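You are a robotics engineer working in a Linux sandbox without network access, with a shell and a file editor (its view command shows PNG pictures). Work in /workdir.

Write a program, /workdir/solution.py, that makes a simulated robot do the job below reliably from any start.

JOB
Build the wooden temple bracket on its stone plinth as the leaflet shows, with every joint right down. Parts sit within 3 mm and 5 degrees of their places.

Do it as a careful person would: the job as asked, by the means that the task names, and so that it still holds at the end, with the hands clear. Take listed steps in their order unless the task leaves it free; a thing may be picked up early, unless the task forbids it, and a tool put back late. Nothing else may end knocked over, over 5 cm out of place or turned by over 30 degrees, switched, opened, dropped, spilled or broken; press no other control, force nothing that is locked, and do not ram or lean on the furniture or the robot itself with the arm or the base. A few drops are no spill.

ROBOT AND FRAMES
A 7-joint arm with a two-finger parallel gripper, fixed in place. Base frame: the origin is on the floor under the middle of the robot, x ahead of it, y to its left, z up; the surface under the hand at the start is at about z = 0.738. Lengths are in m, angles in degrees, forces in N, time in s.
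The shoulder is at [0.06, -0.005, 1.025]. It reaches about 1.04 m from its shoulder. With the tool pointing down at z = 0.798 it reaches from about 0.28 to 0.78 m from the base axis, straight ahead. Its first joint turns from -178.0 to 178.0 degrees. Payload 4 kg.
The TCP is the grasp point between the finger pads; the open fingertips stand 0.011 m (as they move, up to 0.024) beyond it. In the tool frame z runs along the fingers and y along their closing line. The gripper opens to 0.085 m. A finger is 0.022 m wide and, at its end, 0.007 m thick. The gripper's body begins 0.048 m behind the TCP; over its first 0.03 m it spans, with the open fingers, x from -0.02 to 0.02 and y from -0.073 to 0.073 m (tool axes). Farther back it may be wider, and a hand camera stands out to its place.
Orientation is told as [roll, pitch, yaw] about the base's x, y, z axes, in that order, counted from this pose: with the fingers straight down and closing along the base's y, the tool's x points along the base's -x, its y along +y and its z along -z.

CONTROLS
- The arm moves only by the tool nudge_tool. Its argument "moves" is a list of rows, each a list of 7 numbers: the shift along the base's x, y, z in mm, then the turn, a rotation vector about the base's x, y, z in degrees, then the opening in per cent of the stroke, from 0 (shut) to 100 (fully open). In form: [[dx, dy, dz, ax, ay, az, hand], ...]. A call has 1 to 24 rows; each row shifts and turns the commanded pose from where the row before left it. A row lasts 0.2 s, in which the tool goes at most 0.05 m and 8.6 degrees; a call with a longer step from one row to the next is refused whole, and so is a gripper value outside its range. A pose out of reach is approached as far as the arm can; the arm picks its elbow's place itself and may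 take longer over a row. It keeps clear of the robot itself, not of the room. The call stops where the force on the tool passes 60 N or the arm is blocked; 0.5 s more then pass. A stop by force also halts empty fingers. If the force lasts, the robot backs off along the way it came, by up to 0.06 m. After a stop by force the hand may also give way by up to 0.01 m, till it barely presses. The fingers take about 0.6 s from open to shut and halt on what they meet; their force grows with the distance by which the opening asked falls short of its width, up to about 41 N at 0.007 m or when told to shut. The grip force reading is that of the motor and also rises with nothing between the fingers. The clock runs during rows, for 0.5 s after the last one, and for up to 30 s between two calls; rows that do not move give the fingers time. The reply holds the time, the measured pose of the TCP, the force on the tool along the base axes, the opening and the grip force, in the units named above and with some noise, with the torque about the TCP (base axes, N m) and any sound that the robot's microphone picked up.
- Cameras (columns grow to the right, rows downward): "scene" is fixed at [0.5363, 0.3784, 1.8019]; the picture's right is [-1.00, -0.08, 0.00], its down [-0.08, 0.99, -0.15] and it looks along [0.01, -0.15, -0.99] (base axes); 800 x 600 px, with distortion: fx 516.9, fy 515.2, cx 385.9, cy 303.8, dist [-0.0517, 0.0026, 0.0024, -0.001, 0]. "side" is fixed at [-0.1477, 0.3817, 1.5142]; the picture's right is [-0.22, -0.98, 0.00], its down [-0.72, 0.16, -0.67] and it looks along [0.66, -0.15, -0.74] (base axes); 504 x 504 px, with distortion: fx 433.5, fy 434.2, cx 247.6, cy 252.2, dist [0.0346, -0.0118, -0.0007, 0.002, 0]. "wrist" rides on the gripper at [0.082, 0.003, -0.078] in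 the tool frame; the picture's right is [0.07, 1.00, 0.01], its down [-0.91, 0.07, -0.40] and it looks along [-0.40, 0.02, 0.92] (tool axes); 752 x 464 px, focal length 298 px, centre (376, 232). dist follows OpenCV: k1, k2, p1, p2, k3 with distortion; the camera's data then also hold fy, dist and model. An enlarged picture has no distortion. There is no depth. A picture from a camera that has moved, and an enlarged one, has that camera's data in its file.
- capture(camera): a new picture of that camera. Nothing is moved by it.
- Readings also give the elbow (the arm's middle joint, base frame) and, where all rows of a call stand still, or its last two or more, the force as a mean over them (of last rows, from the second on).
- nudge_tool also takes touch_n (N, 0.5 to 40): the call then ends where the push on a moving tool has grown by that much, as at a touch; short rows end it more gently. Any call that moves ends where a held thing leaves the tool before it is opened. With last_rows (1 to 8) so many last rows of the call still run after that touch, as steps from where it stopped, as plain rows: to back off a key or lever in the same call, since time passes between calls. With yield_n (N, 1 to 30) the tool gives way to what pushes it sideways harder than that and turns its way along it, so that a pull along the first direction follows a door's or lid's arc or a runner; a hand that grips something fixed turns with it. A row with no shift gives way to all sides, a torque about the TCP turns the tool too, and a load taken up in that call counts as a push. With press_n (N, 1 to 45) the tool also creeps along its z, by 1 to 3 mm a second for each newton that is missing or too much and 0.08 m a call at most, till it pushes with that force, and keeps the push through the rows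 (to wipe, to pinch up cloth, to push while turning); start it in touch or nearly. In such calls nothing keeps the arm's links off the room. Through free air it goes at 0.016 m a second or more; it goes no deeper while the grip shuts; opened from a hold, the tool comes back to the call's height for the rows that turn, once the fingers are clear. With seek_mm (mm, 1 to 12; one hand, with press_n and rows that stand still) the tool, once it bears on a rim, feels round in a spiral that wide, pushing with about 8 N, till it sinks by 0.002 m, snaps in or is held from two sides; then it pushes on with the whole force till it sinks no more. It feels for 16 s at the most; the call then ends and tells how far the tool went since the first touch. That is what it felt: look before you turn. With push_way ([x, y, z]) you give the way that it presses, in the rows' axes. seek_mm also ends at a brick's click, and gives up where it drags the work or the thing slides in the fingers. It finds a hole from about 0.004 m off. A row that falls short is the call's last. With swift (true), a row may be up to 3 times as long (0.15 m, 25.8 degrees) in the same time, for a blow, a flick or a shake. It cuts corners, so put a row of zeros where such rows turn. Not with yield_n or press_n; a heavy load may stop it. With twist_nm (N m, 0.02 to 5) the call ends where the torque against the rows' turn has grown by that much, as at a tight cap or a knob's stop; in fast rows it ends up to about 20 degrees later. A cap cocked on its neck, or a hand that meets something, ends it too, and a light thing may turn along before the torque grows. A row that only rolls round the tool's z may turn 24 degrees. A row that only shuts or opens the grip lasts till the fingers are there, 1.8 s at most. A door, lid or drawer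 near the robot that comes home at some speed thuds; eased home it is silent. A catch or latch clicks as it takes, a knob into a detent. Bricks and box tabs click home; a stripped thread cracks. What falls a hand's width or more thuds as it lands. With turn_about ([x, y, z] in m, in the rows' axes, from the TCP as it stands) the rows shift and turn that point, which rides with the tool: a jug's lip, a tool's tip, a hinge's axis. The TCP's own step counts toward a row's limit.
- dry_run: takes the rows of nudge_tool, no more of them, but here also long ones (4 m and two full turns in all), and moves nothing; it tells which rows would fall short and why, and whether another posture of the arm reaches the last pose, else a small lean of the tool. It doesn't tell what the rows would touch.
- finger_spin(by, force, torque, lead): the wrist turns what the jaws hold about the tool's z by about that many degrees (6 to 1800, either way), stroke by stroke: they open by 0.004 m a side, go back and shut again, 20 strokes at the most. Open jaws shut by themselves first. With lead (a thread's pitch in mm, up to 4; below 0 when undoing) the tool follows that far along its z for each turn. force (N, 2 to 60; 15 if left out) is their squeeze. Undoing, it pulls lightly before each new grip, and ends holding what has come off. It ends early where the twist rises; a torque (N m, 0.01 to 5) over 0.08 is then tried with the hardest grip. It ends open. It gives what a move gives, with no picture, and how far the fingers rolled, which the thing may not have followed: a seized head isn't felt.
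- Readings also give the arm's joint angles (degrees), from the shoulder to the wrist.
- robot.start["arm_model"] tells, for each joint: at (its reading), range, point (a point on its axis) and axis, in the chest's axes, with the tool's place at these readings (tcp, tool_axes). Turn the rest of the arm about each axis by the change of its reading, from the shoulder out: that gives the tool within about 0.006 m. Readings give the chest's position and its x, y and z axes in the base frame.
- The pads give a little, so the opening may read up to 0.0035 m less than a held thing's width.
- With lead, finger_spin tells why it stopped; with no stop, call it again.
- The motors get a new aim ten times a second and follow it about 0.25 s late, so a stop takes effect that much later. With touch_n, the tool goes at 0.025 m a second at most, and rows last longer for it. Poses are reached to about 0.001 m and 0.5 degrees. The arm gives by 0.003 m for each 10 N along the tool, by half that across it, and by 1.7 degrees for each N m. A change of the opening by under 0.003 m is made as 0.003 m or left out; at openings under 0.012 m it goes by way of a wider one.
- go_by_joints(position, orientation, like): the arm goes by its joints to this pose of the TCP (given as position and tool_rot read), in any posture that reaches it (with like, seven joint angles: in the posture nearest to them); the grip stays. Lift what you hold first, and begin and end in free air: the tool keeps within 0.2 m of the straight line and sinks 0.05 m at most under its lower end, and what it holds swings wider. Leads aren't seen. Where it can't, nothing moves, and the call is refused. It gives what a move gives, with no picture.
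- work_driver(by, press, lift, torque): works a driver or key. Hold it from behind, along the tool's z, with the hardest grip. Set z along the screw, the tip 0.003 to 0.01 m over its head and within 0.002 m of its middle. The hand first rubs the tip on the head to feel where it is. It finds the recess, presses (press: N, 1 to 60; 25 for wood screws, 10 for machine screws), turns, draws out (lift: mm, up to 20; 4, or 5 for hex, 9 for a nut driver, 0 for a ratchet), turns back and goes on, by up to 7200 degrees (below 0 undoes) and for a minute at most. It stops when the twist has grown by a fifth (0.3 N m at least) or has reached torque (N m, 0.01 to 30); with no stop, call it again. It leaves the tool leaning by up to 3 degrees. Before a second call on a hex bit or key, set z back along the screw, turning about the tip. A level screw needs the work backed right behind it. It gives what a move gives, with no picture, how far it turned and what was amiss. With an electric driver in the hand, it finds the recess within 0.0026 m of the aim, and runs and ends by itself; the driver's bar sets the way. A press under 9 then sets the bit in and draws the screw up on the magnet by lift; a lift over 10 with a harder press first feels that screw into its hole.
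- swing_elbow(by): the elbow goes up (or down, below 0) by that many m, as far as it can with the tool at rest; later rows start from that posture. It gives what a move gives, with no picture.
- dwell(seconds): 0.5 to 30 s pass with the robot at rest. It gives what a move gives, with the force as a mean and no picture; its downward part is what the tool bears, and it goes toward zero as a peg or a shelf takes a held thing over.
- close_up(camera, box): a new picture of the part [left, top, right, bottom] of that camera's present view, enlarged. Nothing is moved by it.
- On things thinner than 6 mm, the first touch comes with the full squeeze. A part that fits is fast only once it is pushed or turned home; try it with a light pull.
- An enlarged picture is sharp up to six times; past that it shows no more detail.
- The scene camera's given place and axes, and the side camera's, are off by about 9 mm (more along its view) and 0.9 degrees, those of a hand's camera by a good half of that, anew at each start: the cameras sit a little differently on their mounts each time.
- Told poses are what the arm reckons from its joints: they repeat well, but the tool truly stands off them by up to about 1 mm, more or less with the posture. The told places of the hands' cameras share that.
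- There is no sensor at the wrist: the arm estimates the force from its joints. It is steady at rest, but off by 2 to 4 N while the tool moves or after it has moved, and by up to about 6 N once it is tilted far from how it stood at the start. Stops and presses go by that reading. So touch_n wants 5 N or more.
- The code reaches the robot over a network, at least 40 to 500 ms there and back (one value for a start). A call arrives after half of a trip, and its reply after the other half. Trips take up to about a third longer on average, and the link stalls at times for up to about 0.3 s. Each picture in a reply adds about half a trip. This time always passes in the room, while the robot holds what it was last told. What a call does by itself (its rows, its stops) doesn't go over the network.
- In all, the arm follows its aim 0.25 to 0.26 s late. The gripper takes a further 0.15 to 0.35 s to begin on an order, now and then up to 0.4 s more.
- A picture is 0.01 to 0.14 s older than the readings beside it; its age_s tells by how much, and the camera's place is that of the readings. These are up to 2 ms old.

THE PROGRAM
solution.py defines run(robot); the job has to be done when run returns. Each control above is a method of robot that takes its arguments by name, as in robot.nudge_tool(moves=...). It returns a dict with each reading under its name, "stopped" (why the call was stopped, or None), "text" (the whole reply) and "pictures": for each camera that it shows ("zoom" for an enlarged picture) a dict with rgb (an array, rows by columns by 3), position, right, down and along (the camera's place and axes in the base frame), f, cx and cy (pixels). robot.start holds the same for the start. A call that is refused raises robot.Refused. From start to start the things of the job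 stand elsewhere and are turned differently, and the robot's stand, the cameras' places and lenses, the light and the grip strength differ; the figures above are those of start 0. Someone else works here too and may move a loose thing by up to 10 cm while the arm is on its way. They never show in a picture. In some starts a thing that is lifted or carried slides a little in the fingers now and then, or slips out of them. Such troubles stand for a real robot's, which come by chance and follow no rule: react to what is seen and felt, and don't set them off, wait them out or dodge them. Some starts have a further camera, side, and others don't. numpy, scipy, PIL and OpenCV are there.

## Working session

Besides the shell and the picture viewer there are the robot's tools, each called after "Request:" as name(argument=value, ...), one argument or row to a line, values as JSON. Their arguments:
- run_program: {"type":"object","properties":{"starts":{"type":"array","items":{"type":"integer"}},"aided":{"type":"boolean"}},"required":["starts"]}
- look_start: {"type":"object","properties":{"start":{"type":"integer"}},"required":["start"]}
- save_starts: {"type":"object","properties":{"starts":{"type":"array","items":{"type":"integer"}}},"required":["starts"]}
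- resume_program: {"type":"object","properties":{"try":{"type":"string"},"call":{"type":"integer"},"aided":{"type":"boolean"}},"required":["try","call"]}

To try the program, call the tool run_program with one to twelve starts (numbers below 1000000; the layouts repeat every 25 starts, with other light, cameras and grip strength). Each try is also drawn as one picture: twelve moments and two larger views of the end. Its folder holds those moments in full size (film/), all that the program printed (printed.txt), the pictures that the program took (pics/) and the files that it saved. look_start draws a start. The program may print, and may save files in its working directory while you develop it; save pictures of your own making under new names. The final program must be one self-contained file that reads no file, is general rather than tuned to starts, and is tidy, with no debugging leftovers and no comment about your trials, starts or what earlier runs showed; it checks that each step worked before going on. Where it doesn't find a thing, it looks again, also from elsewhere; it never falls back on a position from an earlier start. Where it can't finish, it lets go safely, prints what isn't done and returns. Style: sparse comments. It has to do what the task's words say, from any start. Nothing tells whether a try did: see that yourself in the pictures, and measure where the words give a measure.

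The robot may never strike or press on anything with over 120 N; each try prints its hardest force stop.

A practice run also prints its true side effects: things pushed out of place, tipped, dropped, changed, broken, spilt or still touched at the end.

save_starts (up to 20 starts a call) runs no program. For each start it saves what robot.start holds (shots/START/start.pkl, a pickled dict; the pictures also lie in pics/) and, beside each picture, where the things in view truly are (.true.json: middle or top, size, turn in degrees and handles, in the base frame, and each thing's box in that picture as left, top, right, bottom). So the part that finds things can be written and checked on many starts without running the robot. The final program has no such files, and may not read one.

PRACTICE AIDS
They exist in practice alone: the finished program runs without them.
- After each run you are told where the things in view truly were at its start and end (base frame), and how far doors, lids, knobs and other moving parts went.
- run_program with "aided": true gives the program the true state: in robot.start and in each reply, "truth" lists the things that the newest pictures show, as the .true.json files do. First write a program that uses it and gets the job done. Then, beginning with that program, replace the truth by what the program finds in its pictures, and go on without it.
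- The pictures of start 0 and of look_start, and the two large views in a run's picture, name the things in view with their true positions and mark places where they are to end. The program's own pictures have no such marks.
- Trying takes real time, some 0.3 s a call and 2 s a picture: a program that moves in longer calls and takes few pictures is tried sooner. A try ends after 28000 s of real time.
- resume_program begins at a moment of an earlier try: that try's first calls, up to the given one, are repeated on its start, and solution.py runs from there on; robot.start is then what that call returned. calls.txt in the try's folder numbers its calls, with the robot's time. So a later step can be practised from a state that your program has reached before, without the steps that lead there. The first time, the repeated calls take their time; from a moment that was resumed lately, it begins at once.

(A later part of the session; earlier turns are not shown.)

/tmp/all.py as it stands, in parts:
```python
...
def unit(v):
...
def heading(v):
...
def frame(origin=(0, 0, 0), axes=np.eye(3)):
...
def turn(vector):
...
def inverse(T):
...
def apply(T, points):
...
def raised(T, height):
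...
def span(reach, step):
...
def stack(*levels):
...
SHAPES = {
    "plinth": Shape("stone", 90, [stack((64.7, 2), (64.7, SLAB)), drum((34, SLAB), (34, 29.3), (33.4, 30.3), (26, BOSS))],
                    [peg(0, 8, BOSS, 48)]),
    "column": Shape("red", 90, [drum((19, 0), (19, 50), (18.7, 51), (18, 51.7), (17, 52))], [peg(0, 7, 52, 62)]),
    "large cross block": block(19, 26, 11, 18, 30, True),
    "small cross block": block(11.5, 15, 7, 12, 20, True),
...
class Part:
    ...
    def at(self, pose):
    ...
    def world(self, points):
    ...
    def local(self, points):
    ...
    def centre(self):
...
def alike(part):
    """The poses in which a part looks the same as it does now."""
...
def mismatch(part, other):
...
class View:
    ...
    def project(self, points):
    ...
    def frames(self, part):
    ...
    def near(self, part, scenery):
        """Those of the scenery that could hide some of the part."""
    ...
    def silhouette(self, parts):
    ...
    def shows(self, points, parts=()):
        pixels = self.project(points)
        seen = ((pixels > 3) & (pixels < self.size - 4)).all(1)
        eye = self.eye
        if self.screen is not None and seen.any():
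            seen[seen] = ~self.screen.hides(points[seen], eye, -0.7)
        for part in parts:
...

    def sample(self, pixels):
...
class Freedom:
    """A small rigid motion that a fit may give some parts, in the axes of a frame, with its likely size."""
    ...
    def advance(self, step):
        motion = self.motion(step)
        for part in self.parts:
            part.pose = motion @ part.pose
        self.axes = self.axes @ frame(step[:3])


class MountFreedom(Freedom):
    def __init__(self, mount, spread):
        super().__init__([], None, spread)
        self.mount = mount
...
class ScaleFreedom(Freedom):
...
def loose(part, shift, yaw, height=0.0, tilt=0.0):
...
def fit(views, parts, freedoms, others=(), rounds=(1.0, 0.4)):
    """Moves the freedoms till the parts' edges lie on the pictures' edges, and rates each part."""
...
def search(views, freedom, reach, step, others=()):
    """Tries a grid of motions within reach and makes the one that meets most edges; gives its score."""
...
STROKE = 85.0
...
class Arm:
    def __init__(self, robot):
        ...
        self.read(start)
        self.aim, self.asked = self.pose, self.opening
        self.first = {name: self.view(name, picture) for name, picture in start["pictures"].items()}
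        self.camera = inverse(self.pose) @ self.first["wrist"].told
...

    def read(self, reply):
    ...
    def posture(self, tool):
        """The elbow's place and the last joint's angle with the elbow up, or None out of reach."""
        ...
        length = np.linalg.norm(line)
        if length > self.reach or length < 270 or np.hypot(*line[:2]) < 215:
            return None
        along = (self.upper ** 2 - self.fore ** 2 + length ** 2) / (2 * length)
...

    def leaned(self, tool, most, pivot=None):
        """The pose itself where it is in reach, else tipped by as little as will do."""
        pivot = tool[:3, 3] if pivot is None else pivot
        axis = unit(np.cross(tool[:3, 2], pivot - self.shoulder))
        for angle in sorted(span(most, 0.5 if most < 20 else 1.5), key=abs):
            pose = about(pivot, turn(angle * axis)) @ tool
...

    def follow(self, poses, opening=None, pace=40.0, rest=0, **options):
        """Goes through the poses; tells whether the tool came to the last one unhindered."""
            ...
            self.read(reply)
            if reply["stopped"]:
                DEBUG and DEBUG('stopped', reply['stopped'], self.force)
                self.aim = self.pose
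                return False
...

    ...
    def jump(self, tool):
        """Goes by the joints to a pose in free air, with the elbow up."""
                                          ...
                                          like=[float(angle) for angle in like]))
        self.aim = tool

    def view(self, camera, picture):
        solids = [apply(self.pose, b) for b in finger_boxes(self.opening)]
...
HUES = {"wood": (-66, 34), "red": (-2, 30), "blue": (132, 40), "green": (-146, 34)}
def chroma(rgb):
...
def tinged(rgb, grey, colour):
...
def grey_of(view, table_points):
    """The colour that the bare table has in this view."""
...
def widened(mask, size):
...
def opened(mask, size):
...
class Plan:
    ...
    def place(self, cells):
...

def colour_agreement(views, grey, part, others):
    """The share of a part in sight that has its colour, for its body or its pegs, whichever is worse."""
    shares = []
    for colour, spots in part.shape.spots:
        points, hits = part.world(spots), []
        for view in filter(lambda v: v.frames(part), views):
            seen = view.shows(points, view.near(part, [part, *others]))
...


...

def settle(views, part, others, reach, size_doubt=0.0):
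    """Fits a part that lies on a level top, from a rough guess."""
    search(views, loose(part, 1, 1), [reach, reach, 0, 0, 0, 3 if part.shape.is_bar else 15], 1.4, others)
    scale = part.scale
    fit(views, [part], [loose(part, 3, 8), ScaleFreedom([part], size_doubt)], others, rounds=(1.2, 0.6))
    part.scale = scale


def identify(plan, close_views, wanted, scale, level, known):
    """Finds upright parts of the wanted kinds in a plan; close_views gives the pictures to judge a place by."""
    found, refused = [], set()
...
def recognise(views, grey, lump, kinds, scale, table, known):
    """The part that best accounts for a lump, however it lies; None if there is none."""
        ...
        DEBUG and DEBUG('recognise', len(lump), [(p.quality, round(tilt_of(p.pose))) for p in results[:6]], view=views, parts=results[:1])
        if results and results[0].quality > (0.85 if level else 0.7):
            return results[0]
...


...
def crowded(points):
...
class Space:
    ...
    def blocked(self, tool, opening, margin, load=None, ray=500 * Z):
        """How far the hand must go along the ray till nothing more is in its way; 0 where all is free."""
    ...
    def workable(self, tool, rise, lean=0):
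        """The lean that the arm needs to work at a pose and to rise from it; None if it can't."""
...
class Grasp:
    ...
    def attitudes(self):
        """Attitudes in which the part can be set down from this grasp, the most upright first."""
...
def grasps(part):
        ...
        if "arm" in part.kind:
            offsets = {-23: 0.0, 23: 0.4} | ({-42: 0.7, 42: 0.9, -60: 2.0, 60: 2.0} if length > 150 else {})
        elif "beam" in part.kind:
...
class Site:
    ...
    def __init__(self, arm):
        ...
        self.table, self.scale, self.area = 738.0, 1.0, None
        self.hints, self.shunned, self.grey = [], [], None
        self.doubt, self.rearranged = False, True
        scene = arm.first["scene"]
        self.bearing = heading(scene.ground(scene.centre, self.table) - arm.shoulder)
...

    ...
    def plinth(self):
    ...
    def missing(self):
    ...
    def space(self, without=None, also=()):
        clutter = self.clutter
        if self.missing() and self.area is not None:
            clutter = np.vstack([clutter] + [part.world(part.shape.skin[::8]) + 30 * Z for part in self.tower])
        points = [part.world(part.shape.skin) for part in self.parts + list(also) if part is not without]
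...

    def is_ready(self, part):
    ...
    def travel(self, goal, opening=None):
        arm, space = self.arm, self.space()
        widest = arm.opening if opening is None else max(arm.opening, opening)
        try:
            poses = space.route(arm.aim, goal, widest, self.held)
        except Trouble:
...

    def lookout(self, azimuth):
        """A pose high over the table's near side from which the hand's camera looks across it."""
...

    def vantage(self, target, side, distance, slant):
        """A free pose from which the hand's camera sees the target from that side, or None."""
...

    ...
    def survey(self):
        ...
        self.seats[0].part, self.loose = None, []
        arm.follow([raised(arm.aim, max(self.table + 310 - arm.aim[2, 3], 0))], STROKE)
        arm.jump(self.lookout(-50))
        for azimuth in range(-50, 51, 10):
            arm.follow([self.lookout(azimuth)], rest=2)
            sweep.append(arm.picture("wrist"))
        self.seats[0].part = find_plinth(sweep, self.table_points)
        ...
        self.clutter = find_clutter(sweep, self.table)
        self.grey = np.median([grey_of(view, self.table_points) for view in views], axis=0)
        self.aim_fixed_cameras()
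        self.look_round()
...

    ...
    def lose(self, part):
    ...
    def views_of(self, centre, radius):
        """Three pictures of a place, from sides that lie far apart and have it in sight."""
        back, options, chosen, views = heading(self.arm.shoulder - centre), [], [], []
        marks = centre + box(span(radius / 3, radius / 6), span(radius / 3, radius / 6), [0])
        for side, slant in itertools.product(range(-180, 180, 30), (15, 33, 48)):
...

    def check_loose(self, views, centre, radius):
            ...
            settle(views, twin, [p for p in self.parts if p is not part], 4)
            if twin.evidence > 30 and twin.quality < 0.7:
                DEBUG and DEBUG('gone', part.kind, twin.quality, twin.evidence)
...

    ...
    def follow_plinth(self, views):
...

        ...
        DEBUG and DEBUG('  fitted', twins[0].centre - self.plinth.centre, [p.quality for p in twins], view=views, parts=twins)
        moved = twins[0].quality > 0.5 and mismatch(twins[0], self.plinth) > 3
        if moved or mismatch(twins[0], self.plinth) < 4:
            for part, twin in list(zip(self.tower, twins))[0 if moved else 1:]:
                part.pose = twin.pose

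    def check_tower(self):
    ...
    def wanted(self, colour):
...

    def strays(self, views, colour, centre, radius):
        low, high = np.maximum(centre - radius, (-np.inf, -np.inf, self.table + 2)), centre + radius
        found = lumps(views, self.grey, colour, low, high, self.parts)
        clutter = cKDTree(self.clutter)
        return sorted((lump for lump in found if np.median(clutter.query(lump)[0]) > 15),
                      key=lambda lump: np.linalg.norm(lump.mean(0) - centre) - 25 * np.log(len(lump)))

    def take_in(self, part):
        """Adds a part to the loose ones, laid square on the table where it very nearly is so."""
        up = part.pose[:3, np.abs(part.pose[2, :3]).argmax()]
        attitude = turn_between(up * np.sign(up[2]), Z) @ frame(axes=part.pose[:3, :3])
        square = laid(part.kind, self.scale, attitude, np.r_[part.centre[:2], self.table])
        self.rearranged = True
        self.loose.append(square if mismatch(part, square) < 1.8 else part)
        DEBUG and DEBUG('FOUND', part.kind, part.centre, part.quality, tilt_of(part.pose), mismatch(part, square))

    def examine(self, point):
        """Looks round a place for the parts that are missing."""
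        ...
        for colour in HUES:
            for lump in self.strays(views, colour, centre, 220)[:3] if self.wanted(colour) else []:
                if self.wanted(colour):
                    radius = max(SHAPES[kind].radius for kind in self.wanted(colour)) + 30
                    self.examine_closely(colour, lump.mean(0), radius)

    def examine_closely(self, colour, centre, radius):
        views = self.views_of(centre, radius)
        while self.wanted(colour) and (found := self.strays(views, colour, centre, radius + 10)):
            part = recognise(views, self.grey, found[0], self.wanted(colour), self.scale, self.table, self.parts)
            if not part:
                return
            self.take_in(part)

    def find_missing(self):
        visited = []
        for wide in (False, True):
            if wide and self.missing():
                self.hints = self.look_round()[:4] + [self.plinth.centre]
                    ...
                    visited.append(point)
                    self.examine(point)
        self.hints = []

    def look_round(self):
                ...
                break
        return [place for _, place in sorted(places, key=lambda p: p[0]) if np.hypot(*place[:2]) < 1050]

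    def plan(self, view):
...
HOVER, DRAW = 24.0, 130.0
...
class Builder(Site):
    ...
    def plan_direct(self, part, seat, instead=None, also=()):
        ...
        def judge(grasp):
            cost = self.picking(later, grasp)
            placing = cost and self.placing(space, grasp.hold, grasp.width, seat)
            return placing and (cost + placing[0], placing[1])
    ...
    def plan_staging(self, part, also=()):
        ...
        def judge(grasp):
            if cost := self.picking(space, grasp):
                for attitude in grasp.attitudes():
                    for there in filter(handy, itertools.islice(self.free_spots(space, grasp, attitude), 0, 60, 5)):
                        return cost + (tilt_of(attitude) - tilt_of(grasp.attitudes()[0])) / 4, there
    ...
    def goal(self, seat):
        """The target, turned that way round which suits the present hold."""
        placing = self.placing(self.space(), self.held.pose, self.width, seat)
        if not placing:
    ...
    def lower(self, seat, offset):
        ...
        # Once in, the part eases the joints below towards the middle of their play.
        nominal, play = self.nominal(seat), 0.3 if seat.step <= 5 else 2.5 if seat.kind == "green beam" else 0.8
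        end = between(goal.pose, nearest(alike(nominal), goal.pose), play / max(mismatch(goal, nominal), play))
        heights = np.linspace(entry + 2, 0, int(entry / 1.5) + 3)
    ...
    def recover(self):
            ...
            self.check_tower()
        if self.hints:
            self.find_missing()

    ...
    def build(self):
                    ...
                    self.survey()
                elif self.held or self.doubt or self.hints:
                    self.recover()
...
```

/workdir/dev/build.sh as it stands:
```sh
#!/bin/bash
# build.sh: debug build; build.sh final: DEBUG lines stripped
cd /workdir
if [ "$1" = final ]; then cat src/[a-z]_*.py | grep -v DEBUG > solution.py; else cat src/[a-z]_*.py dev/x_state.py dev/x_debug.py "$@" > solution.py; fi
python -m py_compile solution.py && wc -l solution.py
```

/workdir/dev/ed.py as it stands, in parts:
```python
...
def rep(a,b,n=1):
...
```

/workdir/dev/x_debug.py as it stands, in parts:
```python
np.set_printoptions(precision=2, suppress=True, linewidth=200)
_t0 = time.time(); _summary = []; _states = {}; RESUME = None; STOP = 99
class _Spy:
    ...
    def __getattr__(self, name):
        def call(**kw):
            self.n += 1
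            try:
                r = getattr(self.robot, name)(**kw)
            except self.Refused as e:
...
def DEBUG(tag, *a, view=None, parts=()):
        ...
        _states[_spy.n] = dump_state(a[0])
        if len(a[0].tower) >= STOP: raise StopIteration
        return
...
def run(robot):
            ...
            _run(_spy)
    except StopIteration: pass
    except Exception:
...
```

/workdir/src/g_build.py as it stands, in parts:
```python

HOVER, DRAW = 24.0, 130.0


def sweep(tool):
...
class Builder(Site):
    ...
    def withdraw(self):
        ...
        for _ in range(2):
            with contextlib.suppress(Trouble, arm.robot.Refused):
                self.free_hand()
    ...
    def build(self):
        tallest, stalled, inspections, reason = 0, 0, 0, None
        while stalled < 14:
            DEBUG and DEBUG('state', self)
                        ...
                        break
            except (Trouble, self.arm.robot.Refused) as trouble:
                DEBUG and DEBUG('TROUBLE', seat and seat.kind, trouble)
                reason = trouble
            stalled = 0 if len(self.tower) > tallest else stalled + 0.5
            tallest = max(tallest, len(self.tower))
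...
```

```bash
cd /workdir; cp -r src /tmp/src_021; cat > /tmp/e.py <<'E'
from ed import *
# geometry / views
rep('''        seen = ((pixels > 3) & (pixels < self.size - 4)).all(1)
        eye = self.eye
''','''        eye = self.eye
        seen = ((pixels > 3) & (pixels < self.size - 4)).all(1) & ((points - eye) @ self.pose[:3, 2] > 20)
''')
# arm
rep('''        if length > self.reach or length < 270 or np.hypot(*line[:2]) < 215:
''','''        if not 270 < length < self.reach or np.hypot(*line[:2]) < 215 or np.hypot(*tool[:2, 3]) < 330:
''')
rep('''        axis = unit(np.cross(tool[:3, 2], pivot - self.shoulder))
''','''        axis = unit(np.cross(tool[:3, 2], pivot - self.shoulder) * (1, 1, 0))
''')
rep('''        self.aim, self.asked = self.pose, self.opening
''','''        self.aim, self.asked, self.strained = self.pose, self.opening, False
''')
rep('''            if reply["stopped"]:
                DEBUG and DEBUG('stopped', reply['stopped'], self.force)
''','''            short = "out of reach" in reply["text"]
            self.strained |= short
            if reply["stopped"] or short:
                DEBUG and DEBUG('stopped', reply['stopped'], self.force)
''')
rep('''        self.aim = tool

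''','''        self.aim, self.strained = tool, False

''')
rep('''        arm, space = self.arm, self.space()
        widest =''','''        arm, space = self.arm, self.space()
        if arm.strained:
            self.unwind(np.clip(heading(arm.aim[:3, 3] - arm.shoulder) - self.bearing, -50, 50))
        widest =''')
rep('''    def vantage(''','''    def unwind(self, azimuth):
        """Brings the arm from any posture to a lookout."""
        self.arm.follow([raised(self.arm.aim, max(self.table + 310 - self.arm.aim[2, 3], 0))])
        self.arm.jump(self.lookout(azimuth))

    def vantage(''')
rep('''        arm.follow([raised(arm.aim, max(self.table + 310 - arm.aim[2, 3], 0))], STROKE)
        arm.jump(self.lookout(-50))
        for azimuth in range(-50, 51, 10):
            arm.follow([self.lookout(azimuth)], rest=2)
''','''        self.unwind(-50)
        for azimuth in range(-50, 51, 10):
            arm.follow([self.lookout(azimuth)], STROKE, rest=2)
''')
# finder
redef('settle','''
def settle(views, part, others, reach, size_doubt=0.0):
    """Fits a part that lies on a level top, from a rough guess; a bar may be farther off along its length."""
    along, yaw = (reach + 9, 3) if part.shape.is_bar else (reach, 15)
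    axes = frame(part.centre) @ turn(heading(part.pose[:, 0]) * Z)
    search(views, Freedom([part], axes, [1] * 6), [along, reach, 0, 0, 0, yaw], 1.4, others)
    scale = part.scale
    fit(views, [part], [loose(part, 3, 8), ScaleFreedom([part], size_doubt)], others, rounds=(1.2, 0.6))
    part.scale = scale
''')
rep('''def colour_agreement(views, grey, part, others):''','''def colours_at(views, part, spots, others):
    """The colours that the views show at some spots of a part."""
    points, colours = part.world(spots), [np.zeros((0, 3))]
    for view in filter(lambda v: v.frames(part), views):
        seen = view.shows(points, view.near(part, [part, *others]))
        if seen.any():
            colours.append(view.sample(view.project(points[seen])))
    return np.vstack(colours)


class Palette:
    """The colours of the table and of the parts as the hand's camera shows them."""

    def __init__(self, views, parts, table_points):
        self.grey, self.tints = np.median([grey_of(view, table_points) for view in views], axis=0), {}
        for colour, (hue, _) in HUES.items():
            seen = [colours_at(views, p, p.shape.spots[0][1], parts) for p in parts if p.shape.colour == colour]
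            usual = 0.5 * apply(turn(hue * Z), X)[:2]
            self.tints[colour] = np.median(chroma(np.vstack(seen)), axis=0) - self.grey if seen else usual

    def mask(self, rgb, colour):
        tints, tint = chroma(rgb) - self.grey, self.tints[colour]
        vivid, like = (0.6, 0.96) if colour == "wood" else (0.4, 0.87)
        return (tints @ tint > vivid * tint @ tint) & (unit(tints) @ unit(tint) > like)


def colour_agreement(views, grey, part, others):''')
redef('colour_agreement','''
def colour_agreement(views, grey, part, others):
    """The share of a part in sight that has its colour, for its body or its pegs, whichever is worse."""
    hits = [tinged(colours_at(views, part, spots, others), grey, colour) for colour, spots in part.shape.spots]
    return min((hit.mean() for hit in hits if len(hit) >= 8), default=0.0)
''')
redef('lumps','''
def lumps(views, palette, colour, centre, radius, table, known):
    """Lumps of space, on or near the table or a known part, that have this colour in all views and are new."""
    step = max(radius / 40, 2.0)
    grid = centre + np.stack(np.meshgrid(*[span(radius, step)] * 3), -1)
    points = grid.reshape(-1, 3)
    votes, coloured = np.zeros(len(points), int), []
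    for view in views:
        mask = opened(palette.mask(cv2.GaussianBlur(view.rgb, (0, 0), 1.2), colour).astype(np.uint8), 3)
        unknown = mask & (1 - widened(view.silhouette(known), 5))
        cells = tuple(np.clip(view.project(points) + 1.5, 0, view.size + 1).astype(int).T[::-1])
        votes += np.pad(unknown, 1)[cells]
        coloured.append(np.pad(widened(mask, 3), 1)[cells] > 0)
    filled = (votes >= 2) & (points[:, 2] > table + 2)
    aloft = filled & (points[:, 2] > table + 60)
    filled[aloft] = cKDTree(np.vstack([p.world(p.shape.skin[::5]) for p in known])).query(points[aloft])[0] < 60
    for view, hits in zip(views, coloured):
        doubtful = filled & ~hits
        filled[doubtful] = ~view.shows(points[doubtful], known)
    labels, count = ndimage.label(ndimage.binary_dilation(filled.reshape(grid.shape[:3])))
    found = [points[filled][labels.ravel()[filled] == k] for k in range(1, count + 1)]
    return [lump for lump in found if 2500 < len(lump) * step ** 3 < 1e6]
''')
rep('''> (0.85 if level else 0.7):''','''> (0.78 if level else 0.65):''')
rep('''        self.hints, self.shunned, self.grey = [], [], None
        self.doubt, self.rearranged = False, True
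''','''        self.hints, self.shunned, self.refuted, self.palette = [], [], [], None
        self.doubt, self.rearranged, self.searching = False, True, False
''')
rep('''        if self.missing() and self.area is not None:
''','''        if self.searching:
''')
rep('''        self.grey = np.median([grey_of(view, self.table_points) for view in views], axis=0)
''','')
rep('''        for part in self.parts:
            self.clutter = self.clutter[(np.abs(part.local(self.clutter)) > part.shape.high + (14, 14, 45)).any(1)]
        self.clutter = crowded(self.clutter)
        self.area = Delaunay([part.centre[:2] for part in self.parts])
        for part in [part for part in self.loose if part.quality < 0.5]:
            self.lose(part)
        self.find_missing()
''','''        self.clear_clutter(self.parts)
        area = Delaunay([part.centre[:2] for part in self.parts])
        for part in [part for part in self.loose if part.quality < 0.5]:
            self.lose(part)
        self.palette, self.area = Palette(views, self.parts, self.table_points), area
        self.find_missing()

    def clear_clutter(self, parts):
        for part in parts:
            self.clutter = self.clutter[(np.abs(part.local(self.clutter)) > part.shape.high + (14, 14, 45)).any(1)]
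        self.clutter = crowded(self.clutter)
''')
rep('''        back, options, chosen, views = heading(self.arm.shoulder - centre), [], [], []
''','''        back, options, chosen, views = heading(self.arm.shoulder - centre) + 11 * len(self.refuted) % 30, [], [], []
''')
rep('''twin.evidence > 30 and twin.quality < 0.7:''','''twin.evidence > 30 and twin.quality < (0.62 if part.shape.is_bar else 0.52):''')
redef('strays','''
    def strays(self, views, colour, centre, radius):
        """Lumps that could be a missing part of this colour, the likeliest first."""
        def refusals(lump):
            return sum(np.linalg.norm(lump.mean(0) - place) < 25 for place in self.refuted)

        def oddness(lump):
            size = np.linalg.norm(lump.std(0)) * 3 ** 0.5
            misfit = min(abs(np.log(size / SHAPES[kind].radius)) for kind in self.wanted(colour))
            on_clutter = np.median(cKDTree(self.clutter).query(lump)[0]) < 15
            return np.linalg.norm(lump.mean(0) - centre) + 150 * (misfit + on_clutter + refusals(lump))

        found = self.wanted(colour) and lumps(views, self.palette, colour, centre, radius, self.table, self.parts)
        return sorted((lump for lump in found if refusals(lump) < 3), key=oddness)
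''')
rep('''        self.loose.append(square if mismatch(part, square) < 1.8 else part)
''','''        self.loose.append(square if mismatch(part, square) < 1.8 else part)
        if len(self.tower) == 1:
            self.clear_clutter([part])
''')
rep('''            for lump in self.strays(views, colour, centre, 220)[:3] if self.wanted(colour) else []:
''','''            for lump in self.strays(views, colour, centre, 220)[:3]:
''')
redef('examine_closely','''
    def examine_closely(self, colour, centre, radius):
        views = self.views_of(centre, radius)
        while found := self.strays(views, colour, centre, radius + 10):
            kinds = self.wanted(colour)
            part = recognise(views, self.palette.grey, found[0], kinds, self.scale, self.table, self.parts)
            if not part:
                break
            self.take_in(part)
        if self.wanted(colour):
            self.refuted.append(centre)
''')
rep('''        visited = []
        for wide''','''        visited, self.searching = [], True
        for wide''')
rep('''                    self.examine(point)
        self.hints = []
''','''                    self.examine(point)
        self.hints, self.searching = [], False
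''')
rep('''        return [place for _, place in sorted(places, key=lambda p: p[0]) if np.hypot(*place[:2]) < 1050]
''','''        return [place for _, place in sorted(places, key=lambda p: p[0]) if 380 < np.hypot(*place[:2]) < 1050]
''')
rep('''        if self.hints:
            self.find_missing()''','''        if self.hints or self.searching:
            self.find_missing()''')
rep('''elif self.held or self.doubt or self.hints:''','''elif self.held or self.doubt or self.hints or self.searching:''')
# planning
rep('''{-23: 0.0, 23: 0.4}''','''{-27: 0.0, 27: 0.4}''')
redef('placing','''
    def placing(self, space, held, width, seat, margin):
        """The least cost of seating a part that is held so, and the part's pose for it."""
        options = []
        for pose in alike(self.nominal(seat)):
            tool = pose @ inverse(held)
            lean = space.workable(tool, seat.entry + 4, 8) if tool[2, 2] < -0.65 else None
            if lean is not None and not space.blocked(tool := self.arm.leaned(tool, 8), width + 7, margin):
                options.append((0.6 * lean + (abs(self.arm.posture(tool)[1]) / 300) ** 2, pose))
        return min(options, key=lambda option: option[0], default=None)
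''')
rep('''self.placing(space, grasp.hold, grasp.width, seat)''','''self.placing(space, grasp.hold, grasp.width, seat, 1.2)''')
rep('''self.placing(self.space(), self.held.pose, self.width, seat)''','''self.placing(self.space(), self.held.pose, self.width, seat, 0.0)''')
rep('''                for attitude in grasp.attitudes():
                    for there in filter(handy''','''                for attitude in grasp.attitudes()[:1 if self.is_ready(part) else None]:
                    for there in filter(handy''')
rep('''        nominal, play = self.nominal(seat), 0.3 if seat.step <= 5 else 2.5 if seat.kind == "green beam" else 0.8
''','''        nominal, play = self.nominal(seat), 0.3 if seat.step <= 5 else 0.8
        if seat.kind == "green beam":
            shifts = [below.part.centre - self.nominal(below).centre for below in self.seats if below.step == 10]
            nominal, play = nominal.at(frame(np.mean(shifts, axis=0)) @ nominal.pose), 3.0
''')
rep('''        moved = twins[0].quality > 0.5 and mismatch(twins[0], self.plinth) > 3
        if moved or mismatch(twins[0], self.plinth) < 4:
            for part, twin in list(zip(self.tower, twins))[0 if moved else 1:]:
                part.pose = twin.pose
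''','''        moved = mismatch(twins[0], self.plinth) > 2.5
        if not moved or twins[0].quality > 0.45:
            back = np.eye(4) if moved else frame(self.plinth.centre - twins[0].centre)
            for part, twin in zip(self.tower, twins):
                part.pose = back @ twin.pose
''')
E
cd dev; PYTHONPATH=. python /tmp/e.py; cd ..
python - <<'E'
s=open('/workdir/dev/x_debug.py').read()
s=s.replace("            self.n += 1\n","            self.n += 1\n            if time.time() - _t0 > LIMIT: _summary.append('TIME CAP'); raise KeyboardInterrupt\n").replace("STOP = 99","STOP = 99; LIMIT = 1700").replace("except StopIteration: pass","except KeyboardInterrupt: pass").replace("raise StopIteration","raise KeyboardInterrupt")
open('/workdir/dev/x_debug.py','w').write(s)
E
cat > /tmp/t.py <<'E'
exec(open('/workdir/dev/lib.py').read())
def DEBUG(tag,*a,**k):
    if tag=='recognise': print('      ',tag,a[0],[(round(float(q),2),t) for q,t in a[1][:3]])
for tag,c0,call,kinds,cases in [('21:0',70,202,[],[(203,209,(750,141),220),(266,274,(833,177),220),(275,282,(832,178),63)]),
                       ('21:4',88,100,[],[(101,108,(596,430),220),(67,74,(209,544),220)]),
                       ('21:8',71,131,[],[(133,140,(486,393),220),(232,239,(433,434),220),(346,353,(465,483),100)])]:
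    b0,V=views_in(tag,1,41,c0); V=[v for v in V.values() if v.cam=='wrist']
    t=time.time(); pal=Palette(V,b0.parts,b0.table_points); print(tag,pal.tints,time.time()-t)
    for a,z,c,r in cases:
        b,V=views_in(tag,a,z,call); V=[v for v in V.values() if v.cam=='wrist']; b.palette=pal; b.held=None
        for col in HUES:
            t=time.time(); L=b.strays(V,col,np.r_[c,b.table+40],r)
            if b.wanted(col): print('  ',a,len(V),col,[(l.mean(0).round(),len(l)) for l in L],round(time.time()-t,1))
            if L: 
                p=recognise(V,pal.grey,L[0],b.wanted(col),b.scale,b.table,b.parts); print('      ',p and p.centre)
E
python /tmp/t.py
```

```text
21:0 {'wood': array([ 0.19, -0.27], dtype=float32), 'red': array([ 0.49, -0.2 ], dtype=float32), 'blue': array([-0.2 ,  0.31], dtype=float32), 'green': array([-0.31, -0.15], dtype=float32)} 0.1671750545501709
   203 2 wood [(array([831., 178., 754.]), 116)] 0.1
       recognise 116 [(0.85, 2), (0.74, 177), (0.66, 177)]
       [832.61 178.12 748.07]
   266 3 wood [(array([831., 178., 754.]), 118)] 0.1
       recognise 118 [(0.77, 1), (0.77, 1), (0.64, 178)]
       recognise 118 [(0.78, 1), (0.77, 1), (0.77, 1)]
       [832.8  177.77 747.79]
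   275 3 wood [(array([832., 177., 757.]), 3169)] 0.1
       recognise 3169 [(0.91, 1), (0.67, 178), (0.61, 178)]
       [832.15 177.87 748.98]
21:4 {'wood': array([ 0.22, -0.3 ], dtype=float32), 'red': array([0.9 , 0.16], dtype=float32), 'blue': array([-0.28,  0.32], dtype=float32), 'green': array([-0.42, -0.26], dtype=float32)} 0.1543281078338623
   101 2 red [(array([594., 436., 763.]), 424)] 0.1
       recognise 424 [(0.98, 90), (0.97, 90), (0.97, 90)]
       [597.99 430.92 758.99]
   101 2 blue [] 0.1
   67 3 red [] 0.1
   67 3 blue [(array([209., 547., 756.]), 229)] 0.1
       recognise 229 [(0.91, 0), (0.29, 72), (0.22, 90)]
       [208.12 548.44 754.94]
21:8 {'wood': array([ 0.16, -0.38], dtype=float32), 'red': array([ 0.7 , -0.25], dtype=float32), 'blue': array([-0.32,  0.33], dtype=float32), 'green': array([-0.48, -0.28], dtype=float32)} 0.1866893768310547
   133 3 blue [(array([438., 433., 754.]), 455)] 0.1
       recognise 455 [(0.89, 89), (0.14, 90)]
       [434.58 433.99 746.42]
   232 3 blue [(array([432., 436., 754.]), 437)] 0.1
       recognise 437 [(0.86, 90), (0.14, 94)]
       [429.34 437.75 746.37]
   346 4 blue [(array([467., 481., 751.]), 4628)] 0.2
       recognise 4628 [(0.77, 89), (0.14, 92)]
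       recognise 4628 [(0.77, 89), (0.77, 89), (0.77, 89)]
       [464.89 483.5  746.56]
```

```bash
cd /workdir; cat > /tmp/e.py <<'E'
from ed import *
rep('''            except (Trouble, self.arm.robot.Refused) as trouble:
                DEBUG and DEBUG('TROUBLE', seat and seat.kind, trouble)
''','''            except Exception as trouble:
                DEBUG and DEBUG('TROUBLE', trouble if isinstance(trouble, Trouble) else 'CRASH ' + repr(trouble) + traceback.format_exc())
''')
rep("while stalled < 14:","while stalled < PATIENCE:")
rep("stalled + 0.5","stalled + 1")
rep("HOVER, DRAW = 24.0, 130.0\n","HOVER, DRAW = 24.0, 130.0\nPATIENCE = 28\n")
rep("contextlib.suppress(Trouble, arm.robot.Refused)","contextlib.suppress(Exception)",2)
E
cd dev; PYTHONPATH=. python /tmp/e.py; cd ..; dev/build.sh
cat > dev/ev.sh <<'E'
#!/bin/bash
# ev.sh RUN: events of all its starts
cd /workdir/runs; for d in $1*; do echo "#### $d"; grep -E '!!|TROUBLE|FOUND|staging|recognise|examine|opening|drag|gone|INSPECT|via|make room' $d/debug.txt | python3 -c "
import sys,re
last=None
for l in sys.stdin:
    w=l.split(); l=' '.join([w[0]]+w[3:])
    if 'INSPECT' in l: l=w[0]+' INSPECT max %.2f'%max(map(float,re.findall(r'[\d.]+',l.split('INSPECT')[1])))
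    if 'recognise' in l: l=l[:48]
    print(re.sub(r'(\d\d+)\.\d*',r'\1',l)[:130])"; done
E
chmod +x dev/ev.sh
```

```text
2203 solution.py
```

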